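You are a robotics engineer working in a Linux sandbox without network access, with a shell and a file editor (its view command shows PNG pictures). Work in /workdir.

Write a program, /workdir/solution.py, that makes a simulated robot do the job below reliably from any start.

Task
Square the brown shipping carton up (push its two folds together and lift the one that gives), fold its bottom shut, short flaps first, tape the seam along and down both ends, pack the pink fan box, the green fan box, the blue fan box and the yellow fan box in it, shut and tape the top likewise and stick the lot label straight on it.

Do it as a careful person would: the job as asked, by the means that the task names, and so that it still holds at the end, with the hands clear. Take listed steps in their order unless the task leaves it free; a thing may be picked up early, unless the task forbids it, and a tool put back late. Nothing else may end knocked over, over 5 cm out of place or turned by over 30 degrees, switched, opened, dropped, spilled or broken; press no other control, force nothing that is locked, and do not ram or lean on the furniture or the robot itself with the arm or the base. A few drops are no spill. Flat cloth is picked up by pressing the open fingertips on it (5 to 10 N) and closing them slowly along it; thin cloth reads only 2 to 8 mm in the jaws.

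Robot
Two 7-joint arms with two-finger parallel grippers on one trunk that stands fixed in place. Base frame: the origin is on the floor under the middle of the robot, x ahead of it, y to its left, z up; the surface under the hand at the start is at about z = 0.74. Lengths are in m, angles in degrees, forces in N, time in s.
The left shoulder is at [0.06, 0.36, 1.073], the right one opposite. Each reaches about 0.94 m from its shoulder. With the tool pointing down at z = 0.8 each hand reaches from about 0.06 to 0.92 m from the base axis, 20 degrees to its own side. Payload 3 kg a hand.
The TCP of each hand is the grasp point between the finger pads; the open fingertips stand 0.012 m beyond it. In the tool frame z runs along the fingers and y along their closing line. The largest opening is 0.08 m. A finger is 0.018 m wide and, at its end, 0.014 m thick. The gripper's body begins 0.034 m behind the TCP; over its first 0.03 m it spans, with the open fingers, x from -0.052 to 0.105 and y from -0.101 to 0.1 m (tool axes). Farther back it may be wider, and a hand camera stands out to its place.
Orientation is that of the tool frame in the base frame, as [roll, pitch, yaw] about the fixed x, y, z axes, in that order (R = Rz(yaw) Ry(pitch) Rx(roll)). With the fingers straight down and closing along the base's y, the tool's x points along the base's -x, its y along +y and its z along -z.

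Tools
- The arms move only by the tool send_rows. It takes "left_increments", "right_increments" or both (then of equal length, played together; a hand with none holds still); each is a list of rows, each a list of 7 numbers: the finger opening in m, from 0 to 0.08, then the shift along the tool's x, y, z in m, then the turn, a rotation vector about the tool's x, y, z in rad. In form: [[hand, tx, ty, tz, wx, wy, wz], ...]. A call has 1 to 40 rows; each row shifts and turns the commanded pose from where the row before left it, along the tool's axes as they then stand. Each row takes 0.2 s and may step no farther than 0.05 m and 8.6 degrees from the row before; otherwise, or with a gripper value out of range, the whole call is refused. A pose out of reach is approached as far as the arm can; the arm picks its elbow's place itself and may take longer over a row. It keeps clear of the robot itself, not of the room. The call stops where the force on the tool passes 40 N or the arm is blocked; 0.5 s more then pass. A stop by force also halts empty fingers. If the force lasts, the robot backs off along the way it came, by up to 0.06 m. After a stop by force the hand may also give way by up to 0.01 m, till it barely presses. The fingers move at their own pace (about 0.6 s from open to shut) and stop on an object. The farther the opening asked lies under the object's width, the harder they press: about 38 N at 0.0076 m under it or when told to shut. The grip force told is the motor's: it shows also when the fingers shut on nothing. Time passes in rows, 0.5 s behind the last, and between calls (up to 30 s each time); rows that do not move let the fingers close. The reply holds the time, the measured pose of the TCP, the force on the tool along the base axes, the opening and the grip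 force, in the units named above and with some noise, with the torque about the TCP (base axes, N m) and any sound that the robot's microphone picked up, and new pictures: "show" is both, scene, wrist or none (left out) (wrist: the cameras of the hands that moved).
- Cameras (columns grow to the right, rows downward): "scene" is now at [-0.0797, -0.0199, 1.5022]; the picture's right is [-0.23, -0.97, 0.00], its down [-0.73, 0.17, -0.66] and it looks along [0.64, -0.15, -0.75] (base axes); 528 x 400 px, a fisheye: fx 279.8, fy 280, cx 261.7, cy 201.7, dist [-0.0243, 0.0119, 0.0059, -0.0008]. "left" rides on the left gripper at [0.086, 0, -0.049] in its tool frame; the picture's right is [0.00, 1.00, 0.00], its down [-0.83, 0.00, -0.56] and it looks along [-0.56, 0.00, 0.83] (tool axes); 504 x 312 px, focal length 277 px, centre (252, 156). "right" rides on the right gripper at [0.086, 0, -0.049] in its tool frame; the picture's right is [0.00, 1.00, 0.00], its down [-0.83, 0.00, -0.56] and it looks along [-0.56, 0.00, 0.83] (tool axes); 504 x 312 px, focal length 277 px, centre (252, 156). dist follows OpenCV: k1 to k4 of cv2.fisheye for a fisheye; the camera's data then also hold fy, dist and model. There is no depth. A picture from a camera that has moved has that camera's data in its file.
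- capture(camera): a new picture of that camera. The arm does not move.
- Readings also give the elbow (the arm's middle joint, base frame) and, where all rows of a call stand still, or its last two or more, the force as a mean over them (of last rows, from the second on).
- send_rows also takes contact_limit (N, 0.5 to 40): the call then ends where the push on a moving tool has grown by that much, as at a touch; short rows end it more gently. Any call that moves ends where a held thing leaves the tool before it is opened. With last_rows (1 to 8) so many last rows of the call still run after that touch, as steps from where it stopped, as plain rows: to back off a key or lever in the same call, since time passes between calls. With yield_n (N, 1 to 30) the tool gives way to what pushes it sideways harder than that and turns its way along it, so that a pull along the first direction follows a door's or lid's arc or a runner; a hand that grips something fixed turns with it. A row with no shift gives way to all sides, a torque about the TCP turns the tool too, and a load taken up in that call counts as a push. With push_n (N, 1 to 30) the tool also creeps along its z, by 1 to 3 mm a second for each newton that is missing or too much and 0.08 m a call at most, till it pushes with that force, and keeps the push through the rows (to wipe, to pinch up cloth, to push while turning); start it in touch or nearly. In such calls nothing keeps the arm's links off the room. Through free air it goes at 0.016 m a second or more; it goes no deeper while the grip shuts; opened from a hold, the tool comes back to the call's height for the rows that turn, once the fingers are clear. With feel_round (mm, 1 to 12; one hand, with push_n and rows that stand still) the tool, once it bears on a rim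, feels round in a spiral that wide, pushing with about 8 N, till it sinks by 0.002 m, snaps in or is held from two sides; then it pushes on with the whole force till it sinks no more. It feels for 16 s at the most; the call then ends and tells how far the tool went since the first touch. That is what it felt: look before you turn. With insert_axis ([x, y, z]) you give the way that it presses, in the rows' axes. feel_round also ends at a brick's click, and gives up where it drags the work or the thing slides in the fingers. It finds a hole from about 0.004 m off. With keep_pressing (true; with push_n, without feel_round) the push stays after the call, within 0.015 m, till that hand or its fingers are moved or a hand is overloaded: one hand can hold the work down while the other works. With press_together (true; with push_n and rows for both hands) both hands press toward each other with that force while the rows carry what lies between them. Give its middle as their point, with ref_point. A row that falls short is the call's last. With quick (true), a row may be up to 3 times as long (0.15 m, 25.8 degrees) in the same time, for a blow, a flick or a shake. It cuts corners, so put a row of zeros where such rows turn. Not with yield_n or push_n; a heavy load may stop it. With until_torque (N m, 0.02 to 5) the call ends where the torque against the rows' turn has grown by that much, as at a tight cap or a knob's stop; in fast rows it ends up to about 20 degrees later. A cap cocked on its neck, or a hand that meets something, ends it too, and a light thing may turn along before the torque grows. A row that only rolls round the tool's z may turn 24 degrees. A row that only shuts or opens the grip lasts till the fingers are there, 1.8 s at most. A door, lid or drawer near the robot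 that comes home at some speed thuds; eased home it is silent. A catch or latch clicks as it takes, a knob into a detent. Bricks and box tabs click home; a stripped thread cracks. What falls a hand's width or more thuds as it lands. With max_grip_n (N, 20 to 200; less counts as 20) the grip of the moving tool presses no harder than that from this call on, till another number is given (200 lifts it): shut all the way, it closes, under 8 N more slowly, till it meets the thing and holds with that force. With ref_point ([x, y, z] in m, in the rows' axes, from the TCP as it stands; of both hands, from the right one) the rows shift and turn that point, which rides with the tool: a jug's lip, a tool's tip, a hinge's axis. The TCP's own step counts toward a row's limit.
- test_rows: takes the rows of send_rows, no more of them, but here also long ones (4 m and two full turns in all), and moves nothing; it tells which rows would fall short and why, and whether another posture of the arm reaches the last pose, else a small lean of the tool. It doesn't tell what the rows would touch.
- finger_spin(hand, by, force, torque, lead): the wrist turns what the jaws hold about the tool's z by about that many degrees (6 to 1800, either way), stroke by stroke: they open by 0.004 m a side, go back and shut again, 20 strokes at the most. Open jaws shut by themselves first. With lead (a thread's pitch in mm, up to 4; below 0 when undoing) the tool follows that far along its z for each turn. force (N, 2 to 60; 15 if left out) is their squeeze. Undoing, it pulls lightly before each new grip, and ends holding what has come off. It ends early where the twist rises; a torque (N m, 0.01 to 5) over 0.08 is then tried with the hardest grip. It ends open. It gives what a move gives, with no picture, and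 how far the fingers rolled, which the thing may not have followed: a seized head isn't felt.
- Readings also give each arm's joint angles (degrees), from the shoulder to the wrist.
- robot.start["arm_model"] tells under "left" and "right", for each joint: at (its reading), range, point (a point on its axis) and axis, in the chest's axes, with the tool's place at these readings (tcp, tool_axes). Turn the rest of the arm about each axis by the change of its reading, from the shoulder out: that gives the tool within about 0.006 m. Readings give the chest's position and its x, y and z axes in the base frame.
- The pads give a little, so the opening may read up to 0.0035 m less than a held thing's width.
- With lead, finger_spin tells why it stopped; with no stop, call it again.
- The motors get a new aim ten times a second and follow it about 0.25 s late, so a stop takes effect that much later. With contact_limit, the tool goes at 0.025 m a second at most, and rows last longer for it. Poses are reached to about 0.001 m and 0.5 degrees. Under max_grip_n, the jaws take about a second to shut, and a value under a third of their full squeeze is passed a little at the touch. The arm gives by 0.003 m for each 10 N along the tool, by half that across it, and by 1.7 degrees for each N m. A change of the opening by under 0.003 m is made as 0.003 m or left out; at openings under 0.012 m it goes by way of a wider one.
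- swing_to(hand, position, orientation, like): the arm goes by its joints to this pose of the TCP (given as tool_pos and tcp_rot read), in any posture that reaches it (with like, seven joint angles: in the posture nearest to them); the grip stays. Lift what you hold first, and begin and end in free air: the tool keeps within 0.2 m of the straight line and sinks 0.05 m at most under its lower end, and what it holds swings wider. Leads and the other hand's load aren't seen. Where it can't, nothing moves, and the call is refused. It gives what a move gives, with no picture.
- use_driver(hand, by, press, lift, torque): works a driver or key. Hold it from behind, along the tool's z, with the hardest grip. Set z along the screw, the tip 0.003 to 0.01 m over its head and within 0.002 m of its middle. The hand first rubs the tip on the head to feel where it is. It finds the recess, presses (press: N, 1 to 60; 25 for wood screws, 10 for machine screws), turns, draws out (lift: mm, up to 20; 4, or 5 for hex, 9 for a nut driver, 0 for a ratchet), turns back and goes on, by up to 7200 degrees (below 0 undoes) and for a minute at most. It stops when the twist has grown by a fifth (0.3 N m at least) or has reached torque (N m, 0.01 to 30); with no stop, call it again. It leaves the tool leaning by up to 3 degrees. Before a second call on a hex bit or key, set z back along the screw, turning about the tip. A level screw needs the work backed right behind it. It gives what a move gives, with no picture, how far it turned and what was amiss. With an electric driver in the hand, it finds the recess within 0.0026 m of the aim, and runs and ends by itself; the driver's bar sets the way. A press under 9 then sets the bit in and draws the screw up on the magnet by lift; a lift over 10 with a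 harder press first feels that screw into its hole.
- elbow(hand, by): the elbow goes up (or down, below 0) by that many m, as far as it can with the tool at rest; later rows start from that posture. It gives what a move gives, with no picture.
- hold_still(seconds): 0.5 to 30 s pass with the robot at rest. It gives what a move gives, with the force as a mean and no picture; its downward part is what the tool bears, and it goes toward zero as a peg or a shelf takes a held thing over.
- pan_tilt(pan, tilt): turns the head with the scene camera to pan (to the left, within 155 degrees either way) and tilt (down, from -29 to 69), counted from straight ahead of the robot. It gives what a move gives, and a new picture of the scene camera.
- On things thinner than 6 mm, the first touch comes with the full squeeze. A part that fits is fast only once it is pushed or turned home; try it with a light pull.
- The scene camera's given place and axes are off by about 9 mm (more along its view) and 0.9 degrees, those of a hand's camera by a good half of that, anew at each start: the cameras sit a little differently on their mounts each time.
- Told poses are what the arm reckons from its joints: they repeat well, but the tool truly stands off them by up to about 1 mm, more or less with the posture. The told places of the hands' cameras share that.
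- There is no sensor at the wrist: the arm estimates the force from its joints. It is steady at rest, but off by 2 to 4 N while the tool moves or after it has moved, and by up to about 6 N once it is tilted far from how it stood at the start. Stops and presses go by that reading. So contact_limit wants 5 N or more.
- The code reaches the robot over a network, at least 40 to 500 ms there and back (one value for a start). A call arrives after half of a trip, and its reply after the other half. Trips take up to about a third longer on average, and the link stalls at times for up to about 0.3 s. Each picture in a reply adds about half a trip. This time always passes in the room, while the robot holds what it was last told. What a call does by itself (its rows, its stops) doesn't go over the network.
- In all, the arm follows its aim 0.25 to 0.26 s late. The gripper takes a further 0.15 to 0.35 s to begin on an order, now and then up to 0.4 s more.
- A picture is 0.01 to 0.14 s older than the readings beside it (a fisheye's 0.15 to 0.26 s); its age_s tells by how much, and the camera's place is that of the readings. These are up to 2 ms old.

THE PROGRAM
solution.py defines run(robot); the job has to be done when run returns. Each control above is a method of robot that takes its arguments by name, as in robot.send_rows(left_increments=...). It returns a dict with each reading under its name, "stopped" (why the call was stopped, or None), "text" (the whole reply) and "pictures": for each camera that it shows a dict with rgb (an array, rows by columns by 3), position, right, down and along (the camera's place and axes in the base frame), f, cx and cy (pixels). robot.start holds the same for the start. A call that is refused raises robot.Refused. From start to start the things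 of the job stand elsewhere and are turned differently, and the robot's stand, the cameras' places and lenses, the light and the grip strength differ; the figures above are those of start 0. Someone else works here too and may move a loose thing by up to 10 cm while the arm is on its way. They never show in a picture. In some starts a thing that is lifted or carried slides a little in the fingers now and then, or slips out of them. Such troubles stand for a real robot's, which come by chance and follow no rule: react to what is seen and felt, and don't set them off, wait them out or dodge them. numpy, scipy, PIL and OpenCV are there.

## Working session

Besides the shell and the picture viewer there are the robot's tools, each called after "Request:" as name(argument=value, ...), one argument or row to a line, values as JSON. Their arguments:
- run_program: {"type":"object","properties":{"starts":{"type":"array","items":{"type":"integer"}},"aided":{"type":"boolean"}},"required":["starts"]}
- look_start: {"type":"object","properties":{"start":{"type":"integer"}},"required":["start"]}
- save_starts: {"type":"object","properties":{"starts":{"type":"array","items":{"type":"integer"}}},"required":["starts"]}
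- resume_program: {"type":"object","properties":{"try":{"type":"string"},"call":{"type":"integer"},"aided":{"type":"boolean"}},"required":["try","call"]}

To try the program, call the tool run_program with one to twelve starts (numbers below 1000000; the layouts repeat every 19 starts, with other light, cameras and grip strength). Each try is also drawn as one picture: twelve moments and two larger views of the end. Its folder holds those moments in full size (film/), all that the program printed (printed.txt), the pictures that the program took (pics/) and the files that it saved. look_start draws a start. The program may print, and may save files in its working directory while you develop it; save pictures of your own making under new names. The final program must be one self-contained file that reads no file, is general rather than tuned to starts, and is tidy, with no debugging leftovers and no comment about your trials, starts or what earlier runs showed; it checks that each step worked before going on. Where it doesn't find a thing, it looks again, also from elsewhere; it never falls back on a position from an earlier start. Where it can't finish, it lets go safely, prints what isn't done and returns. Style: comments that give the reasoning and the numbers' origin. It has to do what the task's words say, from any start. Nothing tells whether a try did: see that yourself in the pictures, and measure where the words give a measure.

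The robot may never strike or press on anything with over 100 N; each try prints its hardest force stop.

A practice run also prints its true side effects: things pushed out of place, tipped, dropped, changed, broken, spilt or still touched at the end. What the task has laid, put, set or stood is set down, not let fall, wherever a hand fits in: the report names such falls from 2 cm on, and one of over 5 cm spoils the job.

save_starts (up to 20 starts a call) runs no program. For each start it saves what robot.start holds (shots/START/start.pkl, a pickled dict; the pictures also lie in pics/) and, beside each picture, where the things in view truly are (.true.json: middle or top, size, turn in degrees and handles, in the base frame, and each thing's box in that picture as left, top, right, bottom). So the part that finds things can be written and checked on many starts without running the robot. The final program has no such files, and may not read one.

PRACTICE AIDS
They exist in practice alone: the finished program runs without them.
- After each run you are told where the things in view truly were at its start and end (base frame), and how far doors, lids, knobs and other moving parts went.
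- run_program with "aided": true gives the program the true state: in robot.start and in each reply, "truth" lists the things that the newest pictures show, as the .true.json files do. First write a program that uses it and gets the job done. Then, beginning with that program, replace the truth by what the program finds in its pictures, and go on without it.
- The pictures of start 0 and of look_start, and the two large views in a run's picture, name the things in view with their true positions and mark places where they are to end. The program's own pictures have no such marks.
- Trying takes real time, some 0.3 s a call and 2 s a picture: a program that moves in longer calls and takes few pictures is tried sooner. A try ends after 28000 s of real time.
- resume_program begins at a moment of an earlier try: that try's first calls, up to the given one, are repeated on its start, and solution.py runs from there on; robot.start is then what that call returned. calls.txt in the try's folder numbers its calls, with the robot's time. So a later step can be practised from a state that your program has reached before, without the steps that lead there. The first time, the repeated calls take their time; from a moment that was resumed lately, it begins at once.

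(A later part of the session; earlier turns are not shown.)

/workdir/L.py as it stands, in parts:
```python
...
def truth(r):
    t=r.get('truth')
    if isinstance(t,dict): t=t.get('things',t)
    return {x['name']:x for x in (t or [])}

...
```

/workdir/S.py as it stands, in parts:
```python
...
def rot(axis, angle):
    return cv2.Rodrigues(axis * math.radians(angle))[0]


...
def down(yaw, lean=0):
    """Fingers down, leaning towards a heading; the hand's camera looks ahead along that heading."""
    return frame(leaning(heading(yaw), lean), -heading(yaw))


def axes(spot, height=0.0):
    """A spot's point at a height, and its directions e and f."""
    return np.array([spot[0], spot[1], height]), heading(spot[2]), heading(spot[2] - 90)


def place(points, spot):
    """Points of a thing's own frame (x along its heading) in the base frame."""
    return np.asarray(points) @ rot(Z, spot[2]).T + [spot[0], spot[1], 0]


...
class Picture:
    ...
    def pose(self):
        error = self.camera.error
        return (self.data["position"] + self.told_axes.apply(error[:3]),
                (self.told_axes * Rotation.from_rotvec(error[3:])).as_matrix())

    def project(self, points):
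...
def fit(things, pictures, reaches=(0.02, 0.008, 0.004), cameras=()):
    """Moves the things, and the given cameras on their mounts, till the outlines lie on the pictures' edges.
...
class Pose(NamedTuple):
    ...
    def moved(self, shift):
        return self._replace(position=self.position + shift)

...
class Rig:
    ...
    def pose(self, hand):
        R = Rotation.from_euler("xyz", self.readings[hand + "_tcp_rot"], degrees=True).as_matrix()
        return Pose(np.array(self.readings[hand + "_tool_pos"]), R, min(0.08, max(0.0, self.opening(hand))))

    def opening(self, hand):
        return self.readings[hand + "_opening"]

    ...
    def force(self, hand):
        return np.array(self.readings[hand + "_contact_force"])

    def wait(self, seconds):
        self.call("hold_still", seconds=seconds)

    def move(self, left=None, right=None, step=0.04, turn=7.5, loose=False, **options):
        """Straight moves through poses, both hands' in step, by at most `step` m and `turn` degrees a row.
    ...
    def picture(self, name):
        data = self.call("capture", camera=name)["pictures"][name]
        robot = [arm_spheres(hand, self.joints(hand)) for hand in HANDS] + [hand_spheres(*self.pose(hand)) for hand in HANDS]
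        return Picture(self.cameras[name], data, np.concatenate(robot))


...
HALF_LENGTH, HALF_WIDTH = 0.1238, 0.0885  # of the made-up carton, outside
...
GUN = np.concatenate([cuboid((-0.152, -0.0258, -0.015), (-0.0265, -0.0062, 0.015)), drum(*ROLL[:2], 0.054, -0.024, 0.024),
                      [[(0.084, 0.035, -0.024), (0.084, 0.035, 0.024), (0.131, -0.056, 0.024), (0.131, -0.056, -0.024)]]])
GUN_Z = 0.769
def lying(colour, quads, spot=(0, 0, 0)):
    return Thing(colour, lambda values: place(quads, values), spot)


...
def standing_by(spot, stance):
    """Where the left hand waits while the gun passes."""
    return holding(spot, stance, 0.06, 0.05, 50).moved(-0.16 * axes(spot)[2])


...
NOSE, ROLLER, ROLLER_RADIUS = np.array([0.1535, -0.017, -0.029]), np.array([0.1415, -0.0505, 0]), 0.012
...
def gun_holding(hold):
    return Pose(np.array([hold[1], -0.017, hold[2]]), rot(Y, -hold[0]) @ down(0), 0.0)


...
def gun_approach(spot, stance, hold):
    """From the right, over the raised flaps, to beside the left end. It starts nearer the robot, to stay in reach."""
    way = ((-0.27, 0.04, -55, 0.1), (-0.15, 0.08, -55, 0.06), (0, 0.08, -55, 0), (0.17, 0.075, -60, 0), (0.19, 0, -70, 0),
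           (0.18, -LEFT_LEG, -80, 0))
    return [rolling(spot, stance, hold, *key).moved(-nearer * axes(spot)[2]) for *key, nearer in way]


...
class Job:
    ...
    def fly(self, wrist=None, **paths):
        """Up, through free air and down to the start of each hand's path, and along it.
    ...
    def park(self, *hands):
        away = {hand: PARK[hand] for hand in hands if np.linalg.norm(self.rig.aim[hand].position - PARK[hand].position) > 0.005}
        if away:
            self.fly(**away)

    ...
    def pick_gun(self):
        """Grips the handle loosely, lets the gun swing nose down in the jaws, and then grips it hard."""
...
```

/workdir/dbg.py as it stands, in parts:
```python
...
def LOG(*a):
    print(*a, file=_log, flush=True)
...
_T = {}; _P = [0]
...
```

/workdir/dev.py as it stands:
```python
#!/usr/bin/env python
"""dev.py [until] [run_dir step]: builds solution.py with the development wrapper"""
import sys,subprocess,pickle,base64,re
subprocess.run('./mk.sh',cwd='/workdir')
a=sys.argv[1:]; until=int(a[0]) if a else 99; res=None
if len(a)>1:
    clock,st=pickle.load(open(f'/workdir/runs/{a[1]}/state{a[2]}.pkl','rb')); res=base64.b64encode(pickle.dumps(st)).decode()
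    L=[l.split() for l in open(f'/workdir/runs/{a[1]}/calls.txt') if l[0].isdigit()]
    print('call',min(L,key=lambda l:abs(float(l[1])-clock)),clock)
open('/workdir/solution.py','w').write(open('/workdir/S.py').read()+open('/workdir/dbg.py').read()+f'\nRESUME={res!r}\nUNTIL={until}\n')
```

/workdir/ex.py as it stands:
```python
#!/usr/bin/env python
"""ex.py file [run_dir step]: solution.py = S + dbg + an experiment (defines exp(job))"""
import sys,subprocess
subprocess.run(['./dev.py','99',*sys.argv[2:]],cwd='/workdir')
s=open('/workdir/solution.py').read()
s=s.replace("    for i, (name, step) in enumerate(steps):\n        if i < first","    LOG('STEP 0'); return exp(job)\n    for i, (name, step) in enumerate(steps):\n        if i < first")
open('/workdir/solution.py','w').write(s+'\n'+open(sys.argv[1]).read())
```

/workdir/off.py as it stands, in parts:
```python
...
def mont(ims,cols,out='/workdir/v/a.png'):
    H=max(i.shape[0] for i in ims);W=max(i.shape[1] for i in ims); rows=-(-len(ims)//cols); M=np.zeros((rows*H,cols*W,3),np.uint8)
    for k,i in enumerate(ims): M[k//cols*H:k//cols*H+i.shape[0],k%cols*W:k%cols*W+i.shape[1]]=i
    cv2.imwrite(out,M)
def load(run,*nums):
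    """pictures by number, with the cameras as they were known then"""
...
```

```bash
cd /workdir; ./ex.py x3.py 071_start3 5; cat src/d_things.py | sed -n 1,192p
```

```text
call ['167', '414.9', 's', 'send_rows'] 414.9


# ---------------------------------------------------------------- the things' shapes (measured sizes)

TABLE_WIDTH = 1.24
HALF_LENGTH, HALF_WIDTH = 0.1238, 0.0885  # of the made-up carton, outside
HALF_WALL, FLAP, BOARD = 0.0505, 0.0865, 0.0035
FLAT_HALF_LENGTH, FLAT_HALF_WIDTH = 0.206, 0.1365
CREASE = 0.035  # the upper layer's middle crease lies this far from the flat carton's middle, towards e
BOX_HALF = np.array([0.065, 0.0225, 0.019])
BOX_COLOURS = ("pink", "green", "blue", "yellow")
LABEL_HALF, LABEL_Z = np.array([0.057, 0.038]), 0.815

FLAT_CARTON = np.concatenate([
    cuboid((-FLAT_HALF_LENGTH, -HALF_WALL, TABLE), (FLAT_HALF_LENGTH, HALF_WALL, TABLE + 0.009)),
    cuboid((-CREASE, -FLAT_HALF_WIDTH, TABLE), (0.202, FLAT_HALF_WIDTH, TABLE + BOARD)),
    cuboid((-0.202, -0.1335, TABLE + 0.004), (0.202, 0.1335, TABLE + 0.009)),
    cuboid((-0.202, -FLAT_HALF_WIDTH, TABLE + 0.0095), (CREASE, FLAT_HALF_WIDTH, TABLE + 0.013))])
FAN_BOX = cuboid(-BOX_HALF, BOX_HALF) + Z * (TABLE + BOX_HALF[2])
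# The label's heading runs from its loose end to the back of the feeder.
LABEL = cuboid((*-LABEL_HALF, LABEL_Z), (*LABEL_HALF, LABEL_Z))[4:5]
FEEDER = cuboid((-0.028, -0.06, TABLE), (0.085, 0.06, LABEL_Z))
# The leaflet's board leans back from its foot.
LEAFLET = np.array([[(0, -0.21, TABLE), (0, 0.21, TABLE), (0.13, 0.21, 1.005), (0.13, -0.21, 1.005)]])
# The gun (handle, roll and tape) lies on its side, heading from handle to nose; its frame's origin is GUN_Z high.
ROLL = np.array([0.036, 0.0105, 0])
GUN = np.concatenate([cuboid((-0.152, -0.0258, -0.015), (-0.0265, -0.0062, 0.015)), drum(*ROLL[:2], 0.054, -0.024, 0.024),
                      [[(0.084, 0.035, -0.024), (0.084, 0.035, 0.024), (0.131, -0.056, 0.024), (0.131, -0.056, -0.024)]]])
GUN_Z = 0.769


def lying(colour, quads, spot=(0, 0, 0)):
    return Thing(colour, lambda values: place(quads, values), spot)


def carried(colour, quads, pose, holding, values, spread):
    """A thing in a hand; `holding(values)` gives the hand's pose in the thing's own frame."""
    def shape(values):
        hand = holding(values)
        return (quads - hand.position) @ hand.R @ pose.R.T + pose.position

    return Thing(colour, shape, values, spread)


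class Stance(NamedTuple):
    """How the made-up carton stands: on a long wall or not, the height of its middle, and if the lower end is shut."""
    on_wall: bool
    height: float
    shut: bool


TUBE, BOTTOM_UP = Stance(True, 0.8285, False), Stance(False, 0.8765, False)
ON_SIDE, UPRIGHT = Stance(True, 0.8285, True), Stance(False, 0.792, True)


def carton_quads(stance, values):
    """Values: the spot, the walls' skew, and how far the upper flaps are folded in (left, near, right, far).

    On a long wall, the upper flaps point at the robot and a positive skew leans the top to the right.
    """
    skew, flaps, half = values[3], values[4:], Z * HALF_WALL
    corners = np.array([(u * HALF_LENGTH + v * HALF_WIDTH * sind(skew), v * HALF_WIDTH * cosd(skew), 0)
                        for u, v in ((1, -1), (1, 1), (-1, 1), (-1, -1))])
    quads = []
    for i, (a, b, angle) in enumerate(zip(corners, np.roll(corners, -1, 0), flaps)):
        quads.append([a - half, b - half, b + half, a + half])
        along = unit(b - a)
        for up, fold in ((Z, angle), (-Z, 90 * stance.shut)):
            hinge = up * (HALF_WALL + BOARD / 2 * sind(fold) - (0 if i % 2 else BOARD))
            p, q = a + hinge + along * BOARD, b + hinge - along * BOARD
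            tip = FLAP * (up * cosd(fold) + np.array([-along[1], along[0], 0]) * sind(fold))
            quads.append([p, q, q + tip, p + tip])
    if stance.on_wall:
        return place(np.array(quads) @ rot(X, 90), values) + Z * (TABLE + HALF_WIDTH * cosd(skew))
    return place(quads, values) + Z * stance.height


def made_up(stance, spot, flaps=(0, 0, 0, 0), skew=0):
    return Thing("card", lambda values: carton_quads(stance, values), (*spot, skew, *flaps), (0.05, 0.05, 20, 5, 8, 8, 8, 8))


# ---------------------------------------------------------------- finding them on the table

def find_table(picture):
    """The table's near left corner and its heading away from the robot.

    In front, the grey top ends in a dark band; on the left it ends where anything else begins.
    """
    top, dark = picture.mask("table") * picture.clear, (picture.bright < 0.5 * picture.grey_level) * picture.clear
    offsets = np.arange(0.15, 0.7, 0.002)

    def front(angle):
        points = grid((0, 0, angle), offsets, np.arange(-0.7, 0.3, 0.01), TABLE)
        both = picture.sample(top, points)[6:] * picture.sample(dark, points)[:-6]
        return np.convolve(both.sum(1), np.ones(5) / 5, "same")

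    scores = {angle: front(angle) for angle in np.arange(-15, 15.1, 0.5)}
    angle = max(scores, key=lambda a: scores[a].max())
    if scores[angle].max() < 20:
        raise Trouble("the table's edge was not found")
    near = offsets[scores[angle].argmax() + 3]
    share = picture.sample(top, grid((0, 0, angle), near + np.arange(0.03, 0.4, 0.01), offsets, TABLE)).mean(0)
    left = offsets[np.cumsum(share - 0.3).argmax()]
    return np.array([*place([near, left, 0], (0, 0, angle))[:2], angle])


def find(thing, picture, table, area, height, headings, depth=0.6):
    """Searches the table for a thing, starting at each patch of its colour that has about its `area` (m^2)."""
    cell = 0.004
    along, across = np.arange(0, depth, cell), np.arange(-TABLE_WIDTH, -0.005, cell)
    top = grid(table, along, across, TABLE)
    on_table = np.zeros_like(picture.clear)
    cv2.fillPoly(on_table, [np.int32(picture.project(np.concatenate([top[0], top[:, -1], top[-1, ::-1], top[::-1, 0]])))], 1)
    points = grid(table, along, across, height)
    patches = np.uint8(picture.sample(picture.mask(thing.colour) * picture.clear * on_table, points) > 0.5)
    patches = cv2.morphologyEx(patches, cv2.MORPH_CLOSE, np.ones((3, 3), np.uint8))
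    count, labels, stats, _ = cv2.connectedComponentsWithStats(patches)
    middles = [points[labels == i].mean(0)[:2] for i in range(1, count) if stats[i, cv2.CC_STAT_AREA] * cell ** 2 > 0.2 * area]
    if not middles:
        raise Trouble(f"nothing {thing.colour} was found on the table")
    search(thing, [picture], [(*middle, angle) for middle in middles for angle in headings], within=on_table)
    return thing


def find_box(colour, picture, table):
    return find(lying(colour, FAN_BOX), picture, table, 0.008, 0.77, range(0, 180, 20))


def find_gun(picture, table):
    """The roll alone does not tell the heading, so the search starts all round it."""
    gun = find(lying("gun", GUN + Z * GUN_Z), picture, table, 0.012, GUN_Z, range(0, 360, 30))
    roll = place(ROLL, gun.spot)
    search(gun, [picture], [(*(roll - rot(Z, a) @ ROLL)[:2], a) for a in range(0, 360, 6)], steps=(0.01, 0.01, 4))
    gun.values[2] = wrap(gun.values[2])
    return gun


def find_label(picture, table):
    """The white label is told from other white things by the dark feeder that it lies on."""
    inner = np.array([*place([0.05, -0.03, 0], table)[:2], table[2]])
    feeder = find(lying("dark", FEEDER), picture, inner, 0.012, 0.79, range(0, 360, 30), depth=0.5)
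    label = lying("white", LABEL)
    middle = place([0.03, 0, 0], feeder.spot)
    near = np.zeros_like(picture.clear)
    cv2.fillConvexPoly(near, np.int32(picture.project(middle + Z * LABEL_Z + [heading(a) * 0.11 for a in range(0, 360, 20)])), 1)
    guesses = [(middle[0] + dx, middle[1], angle) for dx in (-0.03, 0) for angle in range(-90, 90, 12)]
    search(label, [picture], guesses, steps=(0.01, 0.01, 8), within=near)
    label.values[2] = wrap(label.values[2], 180)  # a feeder offers the loose end to the worker
    return label


def find_leaflet(picture, table):
    leaflet = lying("white", LEAFLET)
    board = cv2.morphologyEx(np.uint8(picture.mask("white")), cv2.MORPH_CLOSE, np.ones((11, 11), np.uint8))
    guesses = grid(table, np.arange(0.3, 0.6, 0.05), np.arange(-1.1, -0.1, 0.06), 0).reshape(-1, 3) + [0, 0, table[2]]
    search(leaflet, [picture], guesses, steps=(0.02, 0.02, 4), mask=board)
    return leaflet


def find_flat_carton(picture, table):
    return find(lying("card", FLAT_CARTON), picture, table, 0.11, 0.75, range(0, 180, 15), depth=0.45)


def crease_side(spot, pictures):
    """+1 if the dark crease on top of the flat carton lies on the side of its heading, else -1."""
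    contrast = {1: 0.0, -1: 0.0}
    for picture, side in itertools.product(pictures, contrast):
        points = grid(spot, side * CREASE + np.arange(-0.014, 0.0141, 0.001), np.arange(-0.12, 0.12, 0.005), 0.753)
        seen = picture.sample(picture.clear * picture.mask("card"), points[[0, -1]]).min(0) > 0.9
        if seen.sum() > 10:
            profile = picture.sample(picture.bright, points)[:, seen].mean(1)
            contrast[side] += 1 - profile.min() / np.median(profile)
    return max(contrast, key=contrast.get)


def is_taped(spot, top, pictures):
    """Whether tape lies along the seam and 0.03 down both ends. Its colour is 1.9 times as saturated as the card's.

    A highlight can bleach it in one picture, so each place counts with the picture that shows it best.
    """
    middle, e, f = axes(spot, top)
    places = [(middle + e * along, Z) for along in np.linspace(-0.11, 0.11, 9)]
    places += [(middle + side * e * HALF_LENGTH - Z * depth, side * e) for side in (1, -1) for depth in (0.012, 0.03)]

    def contrast(point, normal, picture):
        points = point + f * np.array([[-0.008], [0.008], [-0.055], [0.055]])
        if unit(picture.data["position"] - point) @ normal < 0.2 or picture.sample(picture.clear, points).min() < 1:
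            return 0
        saturation = picture.sample(abs(picture.chroma) / (picture.bright + 1), points)
        return saturation[:2].min() / saturation[2:].mean()

    return all(max(contrast(*where, picture) for picture in pictures) > 1.3 for where in places)
```

Request:
resume_program(
  try="071_start3",
  call=167,
  aided=true,
)

```text
start 3: the program crashed; ended at 594 s after 94 calls; force stops 1, the hardest at 47 N; side effects: pk carton front bottom is still touched; picture: runs/075_start3/film.png
truly, at the start (base frame, m): pink fan box middle [0.436, 0.089, 0.759], turned 3.0 degrees; brown shipping carton inside top [0.468, -0.108, 0.828], turned -93.0 degrees; green fan box middle [0.597, 0.103, 0.759], turned -99.0 degrees; blue fan box middle [0.509, 0.209, 0.759], turned 102.0 degrees; yellow fan box middle [0.648, 0.31, 0.759], turned 150.0 degrees; lot label middle [0.684, 0.078, 0.815], turned -84.0 degrees; brown shipping carton back wall middle [0.504, -0.28, 0.752], turned to 178.0 degrees (shut 90.0, open 0.0); brown shipping carton back top flap middle [0.598, -0.284, 0.752], turned to 0.0 degrees (shut 90.0, open 0.0); brown shipping carton front top flap middle [0.606, -0.115, 0.742], turned to 0.0 degrees (shut 90.0, open 0.0); brown shipping carton left top flap middle [0.604, -0.079, 0.749], turned to 0.0 degrees (shut 90.0, open 0.0); brown shipping carton left wall middle [0.514, -0.075, 0.749], turned to 2.0 degrees (shut 90.0, open 0.0); brown shipping carton back bottom flap middle [0.41, -0.275, 0.752], turned to 0.0 degrees (shut 90.0, open 0.0); brown shipping carton front bottom flap middle [0.418, -0.106, 0.742], turned to 0.0 degrees (shut 90.0, open 0.0); brown shipping carton left bottom flap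 middle [0.424, -0.071, 0.749], turned to 0.0 degrees (shut 90.0, open 0.0); label feeder middle [0.71, 0.081, 0.777], turned -84.0 degrees; leaflet middle [0.892, -0.296, 0.873], turned -87.0 degrees
truly, at the end (base frame, m): brown shipping carton middle [0.403, -0.169, 0.876], turned -103.0 degrees; pink fan box middle [0.391, 0.17, 0.759], turned 90.0 degrees; brown shipping carton inside top [0.488, -0.189, 0.921], turned -103.0 degrees; green fan box middle [0.615, 0.2, 0.759], turned -97.0 degrees; blue fan box middle [0.509, 0.209, 0.759], turned 102.0 degrees; yellow fan box middle [0.648, 0.31, 0.759], turned 150.0 degrees; brown shipping carton front bottom flap middle [0.439, -0.178, 0.949], turned to 58.8 degrees (shut 90.0, open 0.0); brown shipping carton back bottom flap middle [0.54, -0.202, 0.954], turned to 51.3 degrees (shut 90.0, open 0.0); brown shipping carton left bottom flap middle [0.506, -0.113, 0.921], turned to 93.5 degrees (shut 90.0, open 0.0); brown shipping carton right bottom flap middle [0.47, -0.266, 0.923], turned to 90.3 degrees (shut 90.0, open 0.0); brown shipping carton right wall middle [0.46, -0.308, 0.876], turned to 89.8 degrees (shut 90.0, open 0.0); brown shipping carton back wall middle [0.573, -0.209, 0.876], turned to 90.2 degrees (shut 90.0, open 0.0); brown shipping carton left wall middle [0.516, -0.071, 0.876], turned to 89.8 degrees (shut 90.0, open 0.0); brown shipping carton right top flap middle [0.46, -0.308, 0.787], turned to 0.0 degrees (shut 90.0, open 0.0); brown shipping carton front top flap middle [0.404, -0.169, 0.783], turned to 0.5 degrees (shut 90.0, open 0.0); brown shipping carton back top flap middle [0.571, -0.209, 0.783], turned to 2.7 degrees (shut 90.0, open 0.0)
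truly, parts that move: brown shipping carton back wall turns from 90 (shut) to 0 (open) degrees: 178 at the start, 89.6 to 178 on the way, 90.2 at the end; brown shipping carton back top flap turns from 90 (shut) to 0 (open) degrees: 0 at the start, -1.9 to 11.6 on the way, 2.7 at the end; brown shipping carton front top flap turns from 90 (shut) to 0 (open) degrees: 0 at the start, -0.9 to 5.8 on the way, 0.5 at the end; brown shipping carton left top flap turns from 90 (shut) to 0 (open) degrees: 0 at the start, 0 to 0 on the way, -0 at the end; brown shipping carton left wall turns from 90 (shut) to 0 (open) degrees: 2 at the start, 2 to 90.4 on the way, 89.8 at the end; brown shipping carton back bottom flap turns from 90 (shut) to 0 (open) degrees: 0 at the start, 0 to 90.5 on the way, 51.3 at the end; brown shipping carton front bottom flap turns from 90 (shut) to 0 (open) degrees: 0 at the start, 0 to 90.5 on the way, 58.8 at the end; brown shipping carton left bottom flap turns from 90 (shut) to 0 (open) degrees: 0 at the start, 0 to 93.9 on the way, 93.5 at the end
Traceback (most recent call last):
  File "solution.py", line 1968, in run
    LOG('STEP 0'); return exp(job)
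                          ~~~^^^^^
  File "solution.py", line 2006, in exp
    rig.move(right=gun_approach(job.carton,job.stance,hold)[0],step=0.025)
    ~~~~~~~~^^^^^^^^^^^^^^^^^^^^^^^^^^^^^^^^^^^^^^^^^^^^^^^^^^^^^^^^^^^^^^
  File "solution.py", line 517, in move
    raise kind(f"a move ended early ({stop})")
<run_path>.Trouble: a move ended early (stopped in row 15 (right hand): the force on the tool passed its limit at 47 N (the readings are from after the stop); the commanded pose is now the measured one)
```

```bash
cd /workdir; grep "^P" runs/075_start3/log.txt; tail -4 runs/075_start3/log.txt | cut -c1-300
```

```text
P grip 23.0
P ('left', -0.008) F [-0.9  1.2 -5.1] L-1.1 hold 93.8 x -127 cy 17 o 22.1 
P ('left', 0.01) F [ 1.8  0.3 -6.6] L-1.2 hold 93.4 x -127 cy 18 o 22.1 
P ('left', 0.02) F [ 1.2  0.1 -5.1] L-1.1 hold 93.7 x -127 cy 22 o 22.5 
P ('left', 0.03) F [ 2.   0.9 -5.3] L-1.2 hold 94.1 x -126 cy 27 o 23.1 rip
P ('left', 0.04) F [ 3.3  1.  -5.7] L-1.2 hold 93.9 x -126 cy 31 o 23.7 
P back F [-2.1  0.2 -6.4] L-1.0 hold 93.6 x -130 cy 18 o 22.1 snap
P ('right', -0.012) F [-1.4 -1.5 -6.7] L3.8 hold 93.6 x -130 cy 16 o 22.1 
P ('right', 0.005) F [-1.8 -1.  -5.6] L4.3 hold 93.6 x -130 cy 16 o 22.1 
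P ('right', 0.015) F [-3.6 -2.3 -4.3] L4.2 hold 93.6 x -131 cy 13 o 22.5 
P ('right', 0.025) F [-3.2 -1.3 -5.3] L4.2 hold 93.3 x -132 cy 6 o 23.3 
P ('right', 0.035) F [-3.9 -1.7 -7. ] L3.9 hold 93.6 x -132 cy -0 o 24.6 
P back F [-1.4 -0.5 -6.7] L3.7 hold 93.1 x -132 cy -1 o 24.6 
P over F [ 0.4  0.  -3.3] L2.1 hold 93.6 x -133 cy 18 o 22.1 
P stands F [ 1.1  1.4 -3.3] L1.9 hold 93.3 x -132 cy 17 o 22.1 
P open F [ 1.1  1.7 -0.4] L2.1 hold 93.3 x -132 cy 17 o 26.0 
P -0.124 F [ 0.3  1.2 -1.1] L2.0 hold 89.8 x -124 cy 17 o 26.0 
P -0.119 F [-0.5  1.3 -2.1] L1.9 hold 89.8 x -119 cy 18 o 26.0 
P -0.116 F [-0.8  1.3 -0.7] L2.0 hold 89.8 x -116 cy 17 o 26.0 
P -0.113 F [-1.3  0.9  0.1] L2.0 hold -80.5 x 215 cy -6 o 26.0 
P shut F [-1.3  0.7  0. ] L2.0 hold -80.6 x 215 cy -6 o 0.0 
P up F [-2.3  3.7 -2.3] L1.8 hold -80.5 x 274 cy -6 o 0.0 
  587.0 send_ run>exp:2004 R [ 0.561 -0.511  1.067] F[ 3 -3 -2] o0.000 J[-36  -4  19 124   2  60 -47]  
  589.3 hold_ exp>P:1991 L [ 0.474 -0.177  0.975] F[-1  2  3] o0.080 J[ -95  -23  150  121   26    4 -189] R [ 0.561 -0.511  1.067] F[ 3 -3 -2] o0.000 J[-36  -4  19 124   2  60 -47]  
P up F [-2.3  3.7 -2.3] L1.8 hold -80.5 x 274 cy -6 o 0.0 
  594.2 send_ run>exp:2006 R [ 0.452 -0.412  0.953] F[ 2  0 -3] o0.000 J[-17  43  25  98 -29 137 -41]  STOP stopped in row 15 (right hand): the force on the tool passed its limit at 47 N (the readings are from after the stop); the commanded pose is now the measured one
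```

View /workdir/runs/075_start3/film.png

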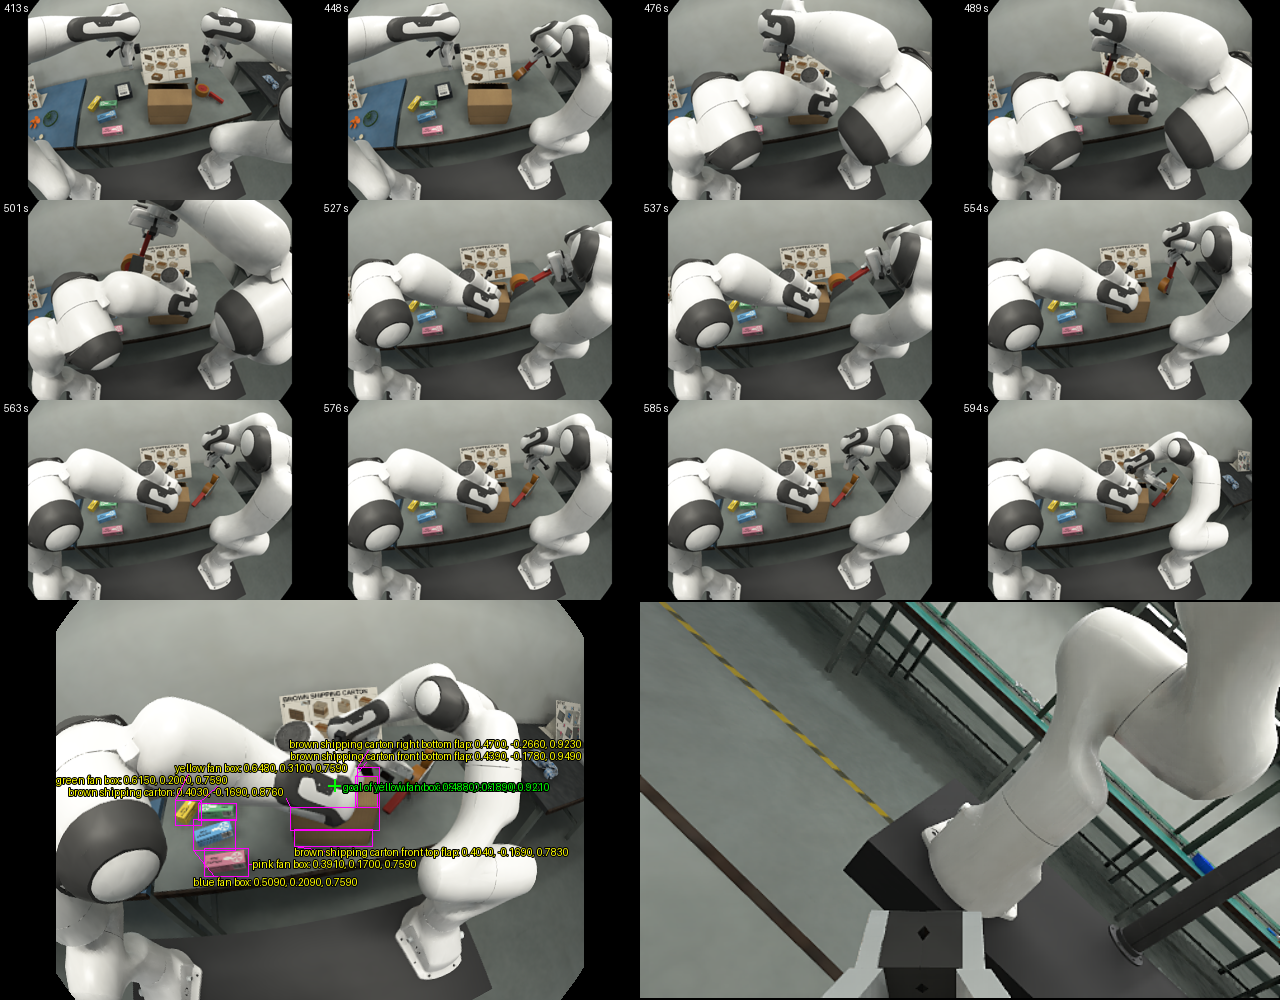

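```bash
cd /workdir; cat off.py; cat k41.py; cat x2.py; ls runs/071_start1/*.pkl | tail -30; grep -h "^STEP\|LETGO\|TROUBLE" runs/071_start1/log.txt | cut -c1-200
```

```text
from S import *
import pickle,glob,json
np.set_printoptions(precision=4, suppress=True, linewidth=200)
def start_pics(s):
    st=pickle.load(open(f'/workdir/shots/{s}/start.pkl','rb'))
    sp=np.concatenate([arm_spheres(h,st[h+'_joint angles']) for h in HANDS]+[hand_spheres(np.array(st[h+'_tool_pos']),down(0),0.08) for h in HANDS])
    return {n:Picture(Camera(n),d,sp) for n,d in st['pictures'].items()}
def run_pics(d,cams=None,sel='*'):
    cams=cams or {n:Camera(n) for n in('scene','left','right')}; out=[]
    for f in sorted(glob.glob(f'{d}/p{sel}_*.pkl')):
        k=pickle.load(open(f,'rb')); sp=np.concatenate([arm_spheres(h,k['joints'][h]) for h in HANDS]+[hand_spheres(*k['pose'][h]) for h in HANDS])
        p=Picture(cams[k['name']],k['data'],sp); p.k=k; p.tag=f.split('/')[-1][:-4]; t=k['truth'] or []
        p.truth={x['name']:x for x in (t['things'] if isinstance(t,dict) else t)}; out.append(p)
    return out,cams
def draw(p,things,sc=2,extra=(),crop=None,edges=True):
    im=cv2.resize(p.data['rgb'][:,:,::-1],None,fx=sc,fy=sc,interpolation=cv2.INTER_CUBIC)
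    cl=cv2.resize(p.clear,None,fx=sc,fy=sc,interpolation=cv2.INTER_NEAREST); im[cl==0]=im[cl==0]*0.6
    T=lambda uv:np.int32(((uv+0.5)*sc-0.5)*8)
    for t in things:
        for q in t.quads():
            r=(q[:,None]+(np.roll(q,-1,0)-q)[:,None]*np.arange(4)[:,None]/4).reshape(-1,3); cv2.polylines(im,[T(p.project(r))],True,(255,255,0),1,cv2.LINE_AA,3)
        if edges and t.colour!='dark':
            n,E=outline(t,p,0.006)
            if E:
                for uv in E[4]: cv2.circle(im,tuple(int(v) for v in T(uv)),8,(0,0,255),-1,cv2.LINE_AA,3)
    for P in extra: cv2.polylines(im,[T(p.project(P))],False,(0,255,0),1,cv2.LINE_AA,3)
    if crop: im=im[int(crop[1]*sc):int(crop[3]*sc),int(crop[0]*sc):int(crop[2]*sc)]
    cv2.putText(im,getattr(p,'tag',''),(3,14),0,0.5,(0,255,255),1)
    return im
def mont(ims,cols,out='/workdir/v/a.png'):
    H=max(i.shape[0] for i in ims);W=max(i.shape[1] for i in ims); rows=-(-len(ims)//cols); M=np.zeros((rows*H,cols*W,3),np.uint8)
    for k,i in enumerate(ims): M[k//cols*H:k//cols*H+i.shape[0],k%cols*W:k%cols*W+i.shape[1]]=i
    cv2.imwrite(out,M)
def load(run,*nums):
    """pictures by number, with the cameras as they were known then"""
    out=[]
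    for n in nums:
        f=glob.glob(f'/workdir/runs/{run}/p{n:03d}_*.pkl')[0]; k=pickle.load(open(f,'rb'))
        c=Camera(k['name']); c.cast,c.error=k['cams'][k['name']]
        sp=np.concatenate([arm_spheres(h,k['joints'][h]) for h in HANDS]+[hand_spheres(*k['pose'][h]) for h in HANDS])
        p=Picture(c,k['data'],sp); p.k=k; p.tag=f.split('/')[-1][:-4]; t=k['truth'] or []
        p.truth={x['name']:x for x in (t['things'] if isinstance(t,dict) else t)}; out.append(p)
    return out
from off import *
import sys
def gun_dev(k):
    t=k['truth']; T={x['name']:x for x in (t['things'] if isinstance(t,dict) else t)}.get('red tape gun')
    if not T: return None
    P=Pose(*k['pose']['right']); c,h=(np.array(T['centre'])-P.position)@P.R,(np.array(T['handles'][0])-P.position)@P.R
    return c,h,k['opening']['right']
for run in sys.argv[1:]:
    for f in sorted(glob.glob(f'runs/{run}/p*.pkl')):
        k=pickle.load(open(f,'rb')); d=gun_dev(k)
        if d and d[2]<0.03 and np.linalg.norm(d[0])<0.2: print(run[4:],f[-14:-4],'cy %.0f hy %.0f o %.1f hold %.0f'%(d[0][1]*1000,d[1][1]*1000,d[2]*1000,math.degrees(math.atan2((d[0]-d[1])[2],-(d[0]-d[1])[0]))),end=' |\n' if run<'072' else ' | ')
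def exp(job):
    global NOMINAL_HOLD
    rig=job.rig; radius=ROLLER_RADIUS
    def H():
        rig.picture('scene'); T=_T['red tape gun']; P=rig.pose('right'); c,h=(np.array(T['centre'])-P.position)@P.R,(np.array(T['handles'][0])-P.position)@P.R
        a=math.degrees(math.atan2((c-h)[2],-(c-h)[0])); m=-(rot(Y,-a)@down(0)@c); return np.array([a,m[0],m[2],c[1]])
    def P(tag):
        heard=str(rig.readings.get('heard',''))[:30]; rig.readings['heard']=''
        rig.wait(0.6); F=rig.force('right'); th=H(); pose=rig.pose('right'); m,e,f=axes(job.carton,0.929); A=np.array([e,f,Z]); out=[]
        for h,dy in ((hold,0),(th,(th[3]-0.0173)*2.05)):
            g=gun_holding(h); out.append((A@((ROLLER+Y*dy-g.position)@g.R@pose.R.T+pose.position-m)*1000).round(0))
        LOG('P',tag,'meas',out[0],'true',out[1],'F',(A@F).round(1),'hold %.1f x %.0f cy %.0f o %.1f'%(th[0],th[1]*1000,th[3]*1000,rig.opening('right')*1000),heard)
    for nominal,pitch,push in PLAN:
        NOMINAL_HOLD=hold=nominal
        job.park("right"); job.pick_gun(); LOG('P picked',nominal,pitch,push,np.round(H(),4),rig.readings['right_finger_force'])
        rig.move(right=rig.aim["right"].moved(Z*0.06),step=0.015)
        rig.move(right=gun_approach(job.carton,job.stance,hold)[0],step=0.025)
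        hold=job.measure_hold(hold)
        gun,holder=partial(rolling,job.carton,job.stance,hold),partial(holding,job.carton,job.stance); wall=HALF_LENGTH+radius
        job.fly(left=standing_by(job.carton,job.stance),wrist=-175)
        rig.move(right=gun_approach(job.carton,job.stance,hold),step=0.03)
        rig.move(left=holder(0.06,yaw=50),step=0.02); rig.move(left=[holder(-0.008,yaw=50),holder(-0.014)],step=0.005,turn=3)
        rig.move(right=gun(wall+0.008,-LEFT_LEG,-80),step=0.005); P('free')
        rig.move(right=[gun(wall,-LEFT_LEG,-80,0,6.3),gun(wall,-0.012,-80,0,6.3)],step=0.005); P('left')
        rig.move(right=[gun(HALF_LENGTH-0.008*sind(a)+radius*cosd(a),radius*sind(a)-0.006*cosd(a),-80,a,5.8) for a in range(0,91,10)]+[gun(0.075,radius,-80,90,5.8)],step=0.004)
        rig.move(left=[holder(0.02),standing_by(job.carton,job.stance)],step=0.02)
        rig.move(right=[gun(0.075-0.187*s,radius,42*s-80,90,5.8) for s in np.linspace(0,1,8)[1:]],step=0.006)
        rig.move(left=holder(0.02,0.02),step=0.02); rig.move(left=holder(-0.016,0.02),step=0.004); P('top')
        rig.move(right=[gun(*k,-38) for k in ((-0.132,-0.001),(-0.145,0))]+[gun(-0.145,0,pitch),gun(-0.14,-0.012,pitch)],step=0.003,turn=3); P('free')
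        for h in (-0.014,-0.04,-0.065): rig.move(right=gun(-wall,h,pitch,180,push),step=0.005); P(h)
        rig.move(right=gun(-wall-0.09,-RIGHT_LEG,pitch),step=0.008)
        rig.move(right=gun_approach(job.carton,job.stance,hold)[0],left=holder(0.03,0.02))
        hold=job.measure_hold(hold); job.return_gun(hold); job.measure()
PLAN=(((80,-0.123,0),-38,9),((80,-0.123,0),-15,14),((66,-0.123,0),-38,9))
runs/071_start1/p056_right.pkl
runs/071_start1/p057_right.pkl
runs/071_start1/p058_scene.pkl
runs/071_start1/p059_right.pkl
runs/071_start1/p060_scene.pkl
runs/071_start1/p061_left.pkl
runs/071_start1/p062_left.pkl
runs/071_start1/p063_scene.pkl
runs/071_start1/p064_left.pkl
runs/071_start1/p065_right.pkl
runs/071_start1/p066_scene.pkl
runs/071_start1/p067_left.pkl
runs/071_start1/p068_right.pkl
runs/071_start1/p069_right.pkl
runs/071_start1/p070_scene.pkl
runs/071_start1/p071_right.pkl
runs/071_start1/p072_scene.pkl
runs/071_start1/p073_right.pkl
runs/071_start1/p074_scene.pkl
runs/071_start1/p075_left.pkl
runs/071_start1/p076_left.pkl
runs/071_start1/p077_scene.pkl
runs/071_start1/p078_left.pkl
runs/071_start1/p079_right.pkl
runs/071_start1/state0.pkl
runs/071_start1/state1.pkl
runs/071_start1/state2.pkl
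runs/071_start1/state3.pkl
runs/071_start1/state4.pkl
runs/071_start1/state5.pkl
STEP 0 look at the table 0.0 cpu 0 carton None work None
STEP 1 square the carton up 48.4 cpu 4 carton [ 0.4639 -0.23   91.7766] work None
STEP 2 stand it bottom up 186.9 cpu 6 carton [ 0.4634 -0.2581 91.3381] work [ 0.468 -0.16  75.   ]
STEP 3 fold the short bottom flaps 232.6 cpu 7 carton [ 0.4698 -0.1603 74.7139] work [ 0.468 -0.16  75.   ]
STEP 4 fold the long bottom flaps 276.6 cpu 7 carton [ 0.4705 -0.1605 74.6863] work [ 0.468 -0.16  75.   ]
LETGO <run_path>.Trouble: a move ended early (left hand out of reach, approached as far as the arm can) ['fold_long_flaps:1642', 'move:517']
STEP 5 tape the bottom 359.2 cpu 8 carton [ 0.4683 -0.162  74.3912] work [ 0.468 -0.16  75.   ]
LETGO <run_path>.Trouble: the tape does not hold the seam ['tape:1772']
LETGO <run_path>.Trouble: the tape does not hold the seam ['tape:1772']
LETGO <run_path>.Trouble: the tape does not hold the seam ['tape:1772']
LETGO <run_path>.Trouble: the tape does not hold the seam ['tape:1772']
TROUBLE the tape does not hold the seam
```

```bash
cd /workdir; cat > k42.py <<'E'
from off import *
# the gun on the table, rectified in its own frame at the upper and lower side plates' heights
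run='071_start1'
import sys
ims=[]
for n in (56,57):
    p=load(run,n)[0]; T=p.truth['red tape gun']
    g=lying('gun',GUN+Z*GUN_Z); st=pickle.load(open(f'runs/{run}/state5.pkl','rb'))[1][1]; g.values[:]=st['gun']; fit([g],[p]); print(g.values,T)
    for z in (0.797,0.742):
        xs=np.arange(-0.02,0.18,0.00035); ys=np.arange(0.08,-0.08,-0.00035)
        P=place(np.stack(np.broadcast_arrays(xs[None],ys[:,None],z),-1),g.values)
        uv=p.project(P).astype(np.float32); im=cv2.remap(p.data['rgb'][:,:,::-1],uv[...,0],uv[...,1],cv2.INTER_CUBIC)
        im=np.uint8(255*(im/255.)**0.6)
        for x in np.arange(0,0.18,0.02): c=int((x+0.02)/0.00035); im[::6,c]=(255,255,0)
        for y in np.arange(-0.06,0.08,0.02): r=int((0.08-y)/0.00035); im[r,::6]=(255,255,0)
        cv2.circle(im,(int((0.1415+0.02)/0.00035),int((0.08+0.0505)/0.00035)),int(0.012/0.00035),(0,255,0),1)
        ims.append(im)
mont(ims,2)
E
python k42.py
```

```text
Traceback (most recent call last):
  File "/workdir/k42.py", line 7, in <module>
    p=load(run,n)[0]; T=p.truth['red tape gun']
                        ~~~~~~~^^^^^^^^^^^^^^^^
KeyError: 'red tape gun'
```

View /workdir/v/a.png

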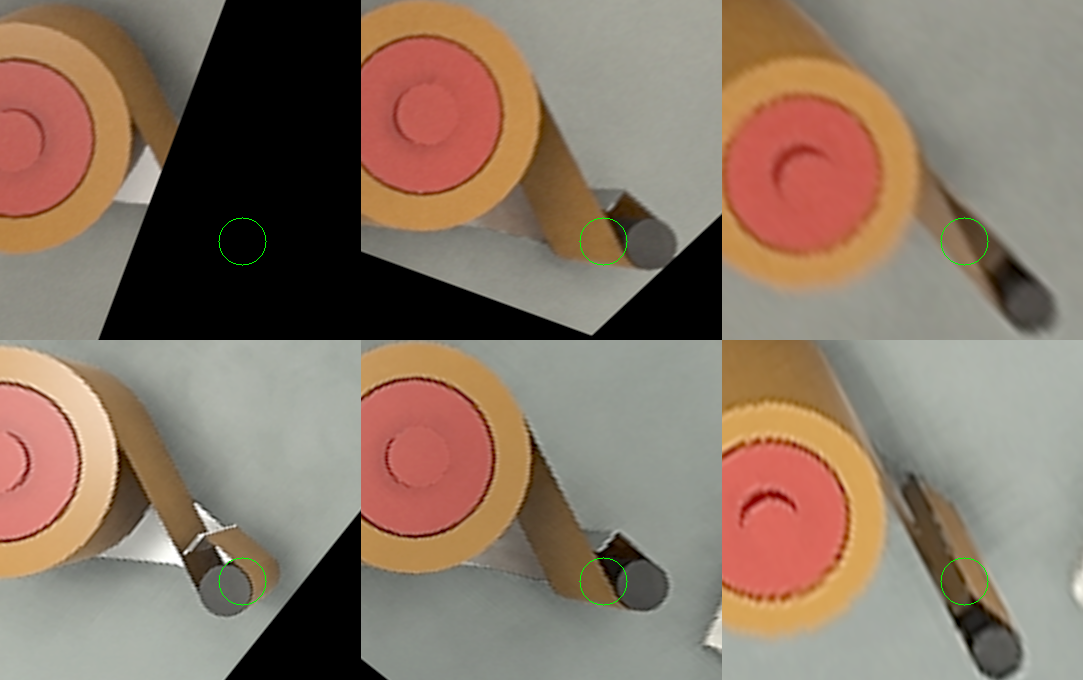

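```bash
cd /workdir; grep "FIT gun" runs/071_start1/log.txt | cut -c1-200 | head -8; grep "FIT gun" runs/071_start3/log.txt | cut -c1-200 | head -5; ls runs/071_start1/p0[0-9][0-9]_*.pkl | head -8
```

```text
FIT gun ['p000_s'] [ 0.5465 -0.5851  6.176 ] m0.93 n133 | true [0.544, -0.579, 0.769] 7.0 0 
FIT gun ['p000_s', 'p001_l', 'p002_l'] [ 0.5445 -0.5821  7.0336] m0.89 n440 | true [0.544, -0.579, 0.769] 7.0 0 
FIT gun ['p033_r', 'p034_s'] [ 0.544  -0.5805  7.0774] m0.92 n236 | true [0.544, -0.579, 0.769] 7.0 0 
FIT gun ['p035_r', 'p036_s'] [ 0.5436 -0.581   6.8667] m0.80 n94 | true [0.544, -0.579, 0.769] 7.0 0 
FIT gun ['p037_l'] [83.5041 -0.1371  0.004 ] m0.73 n67 | true [0.315, -0.301, 1.185] 119.0 104 TRUEHOLD 83.8 -0.1360 0.0031
FIT gun ['p038_l'] [83.0371 -0.1395  0.0035] m0.68 n65 | true [0.313, -0.309, 1.175] 122.0 104 TRUEHOLD 84.3 -0.1399 0.0030
FIT gun ['p045_r', 'p046_s'] [ 0.5359 -0.5847  6.8829] m0.92 n228 | true [0.536, -0.583, 0.769] 7.0 0 
FIT gun ['p047_r', 'p048_s'] [ 0.5355 -0.5854  6.7777] m0.81 n92 | true [0.536, -0.583, 0.769] 7.0 0 
FIT gun ['p000_s'] [ 0.5834 -0.5376 29.3944] m0.98 n157 | true [0.581, -0.54, 0.769] 29.0 0 
FIT gun ['p000_s', 'p001_l', 'p002_l'] [ 0.5805 -0.542  29.1059] m0.83 n465 | true [0.581, -0.54, 0.769] 29.0 0 
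FIT gun ['p034_r', 'p035_s'] [ 0.5802 -0.5408 28.8345] m0.92 n262 | true [0.581, -0.54, 0.769] 29.0 0 
FIT gun ['p036_r', 'p037_s'] [ 0.5796 -0.5414 28.7084] m0.93 n154 | true [0.581, -0.54, 0.769] 29.0 0 
FIT gun ['p038_l'] [72.9725 -0.1375  0.0043] m0.65 n74 | true [0.337, -0.299, 1.181] 103.0 96 TRUEHOLD 73.4 -0.1366 0.0040
runs/071_start1/p000_scene.pkl
runs/071_start1/p001_left.pkl
runs/071_start1/p002_left.pkl
runs/071_start1/p003_left.pkl
runs/071_start1/p004_right.pkl
runs/071_start1/p005_right.pkl
runs/071_start1/p006_right.pkl
runs/071_start1/p007_scene.pkl
```

```bash
cd /workdir; sed -i "s/for n in (56,57):/for n in (33,4):/; s/; T=p.truth\['red tape gun'\]/; T=0/" k42.py; python k42.py
```

```text
[ 0.5442 -0.5804  6.935 ] 0
[ 0.5371 -0.5829  7.5798] 0
```

View /workdir/v/a.png

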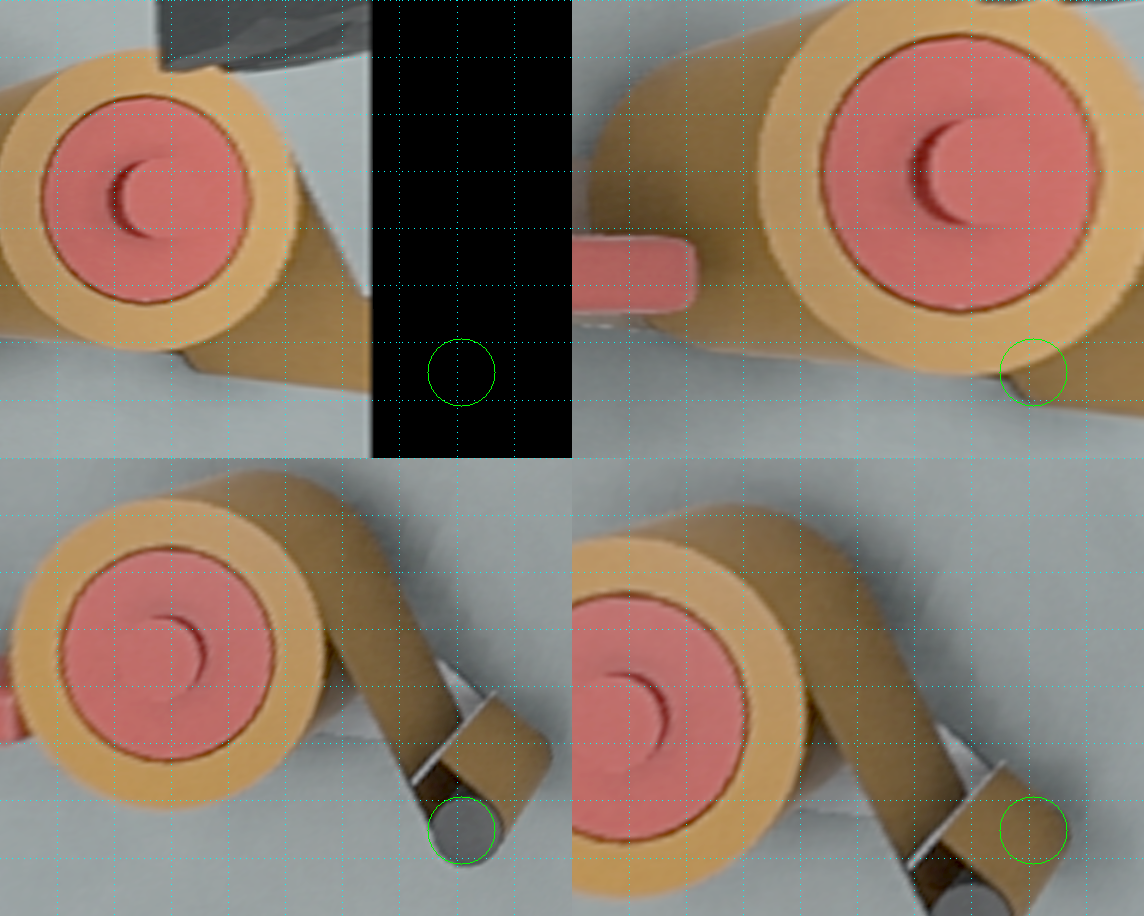

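```bash
cd /workdir; cat > x4.py <<'E'
def exp(job):
    global NOMINAL_HOLD
    rig=job.rig; radius=ROLLER_RADIUS; wall=HALF_LENGTH+radius
    def H():
        rig.picture('scene'); T=_T['red tape gun']; P=rig.pose('right'); c,h=(np.array(T['centre'])-P.position)@P.R,(np.array(T['handles'][0])-P.position)@P.R
        a=math.degrees(math.atan2((c-h)[2],-(c-h)[0])); m=-(rot(Y,-a)@down(0)@c); return np.array([a,m[0],m[2],c[1]])
    def P(tag):
        heard=str(rig.readings.get('heard',''))[:30]; rig.readings['heard']=''
        rig.wait(1.0); F=rig.force('right'); th=H(); m,e,f=axes(job.carton,0.929); A=np.array([e,f,Z]); pose=rig.pose('right')
        dev=np.degrees(Rotation.from_matrix(pose.R@rig.aim['right'].R.T).as_rotvec())@f
        g=gun_holding(th); r=(A@((ROLLER+Y*(th[3]-0.0173)*2.1-g.position)@g.R@pose.R.T+pose.position-m)*1000).round(0)
        LOG('P',tag,'F',(A@F).round(1),'T%.2f dev%.2f'%(f@np.array(rig.readings['right_wrist_torque']),dev),'hold %.1f x %.0f cy %.0f o %.1f'%(th[0],th[1]*1000,th[3]*1000,rig.opening('right')*1000),r,heard)
    NOMINAL_HOLD=hold=(85,-0.120,0)
    job.park("right"); job.pick_gun(); LOG('P grip',rig.readings['right_finger_force'],H())
    rig.move(right=rig.aim["right"].moved(Z*0.06),step=0.015)
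    rig.move(right=gun_approach(job.carton,job.stance,hold)[0],step=0.025)
    hold=H()[:3]
    gun,holder=partial(rolling,job.carton,job.stance,hold),partial(holding,job.carton,job.stance)
    job.fly(left=standing_by(job.carton,job.stance),wrist=-175)
    rig.move(right=gun_approach(job.carton,job.stance,hold),step=0.03)
    rig.move(left=holder(0.06,yaw=50),step=0.02); rig.move(left=[holder(-0.008,yaw=50),holder(-0.014)],step=0.005,turn=3)
    for d in (-0.008,0.01,0.02,0.03,0.04,0.05): rig.move(right=gun(wall-d,-0.04,-80),step=0.005); P(('left',d))
    rig.move(right=[gun(wall+0.03,-0.04,-80),gun(wall+0.03,0.08,-70)],step=0.01); P('back')
    rig.move(left=[holder(0.02),standing_by(job.carton,job.stance)],step=0.02)
    rig.move(right=[gun(0,0.08,-55),gun(-0.17,0.05,-38),gun(-0.17,-0.02,-20)],step=0.03)
    rig.move(left=holder(0.02,0.02),step=0.02); rig.move(left=holder(-0.016,0.02),step=0.004)
    for pitch,ds in ((-5,(-0.008,0.002,0.005,0.008,0.011,0.014)),(-15,(-0.012,0.004,0.008,0.012,0.016,0.02))):
        rig.move(right=gun(-0.17,-0.025,pitch),step=0.02)
        for d in ds: rig.move(right=gun(-wall+d,-0.025,pitch),step=0.003); P(('right',pitch,d))
        rig.move(right=gun(-wall-0.07,-0.025,pitch),step=0.008); P('back')
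    rig.move(right=gun_approach(job.carton,job.stance,hold)[0],left=holder(0.03,0.02)); P('end')
E
./ex.py x4.py 071_start1 5
```

```text
call ['157', '359.2', 's', 'send_rows'] 359.2
```

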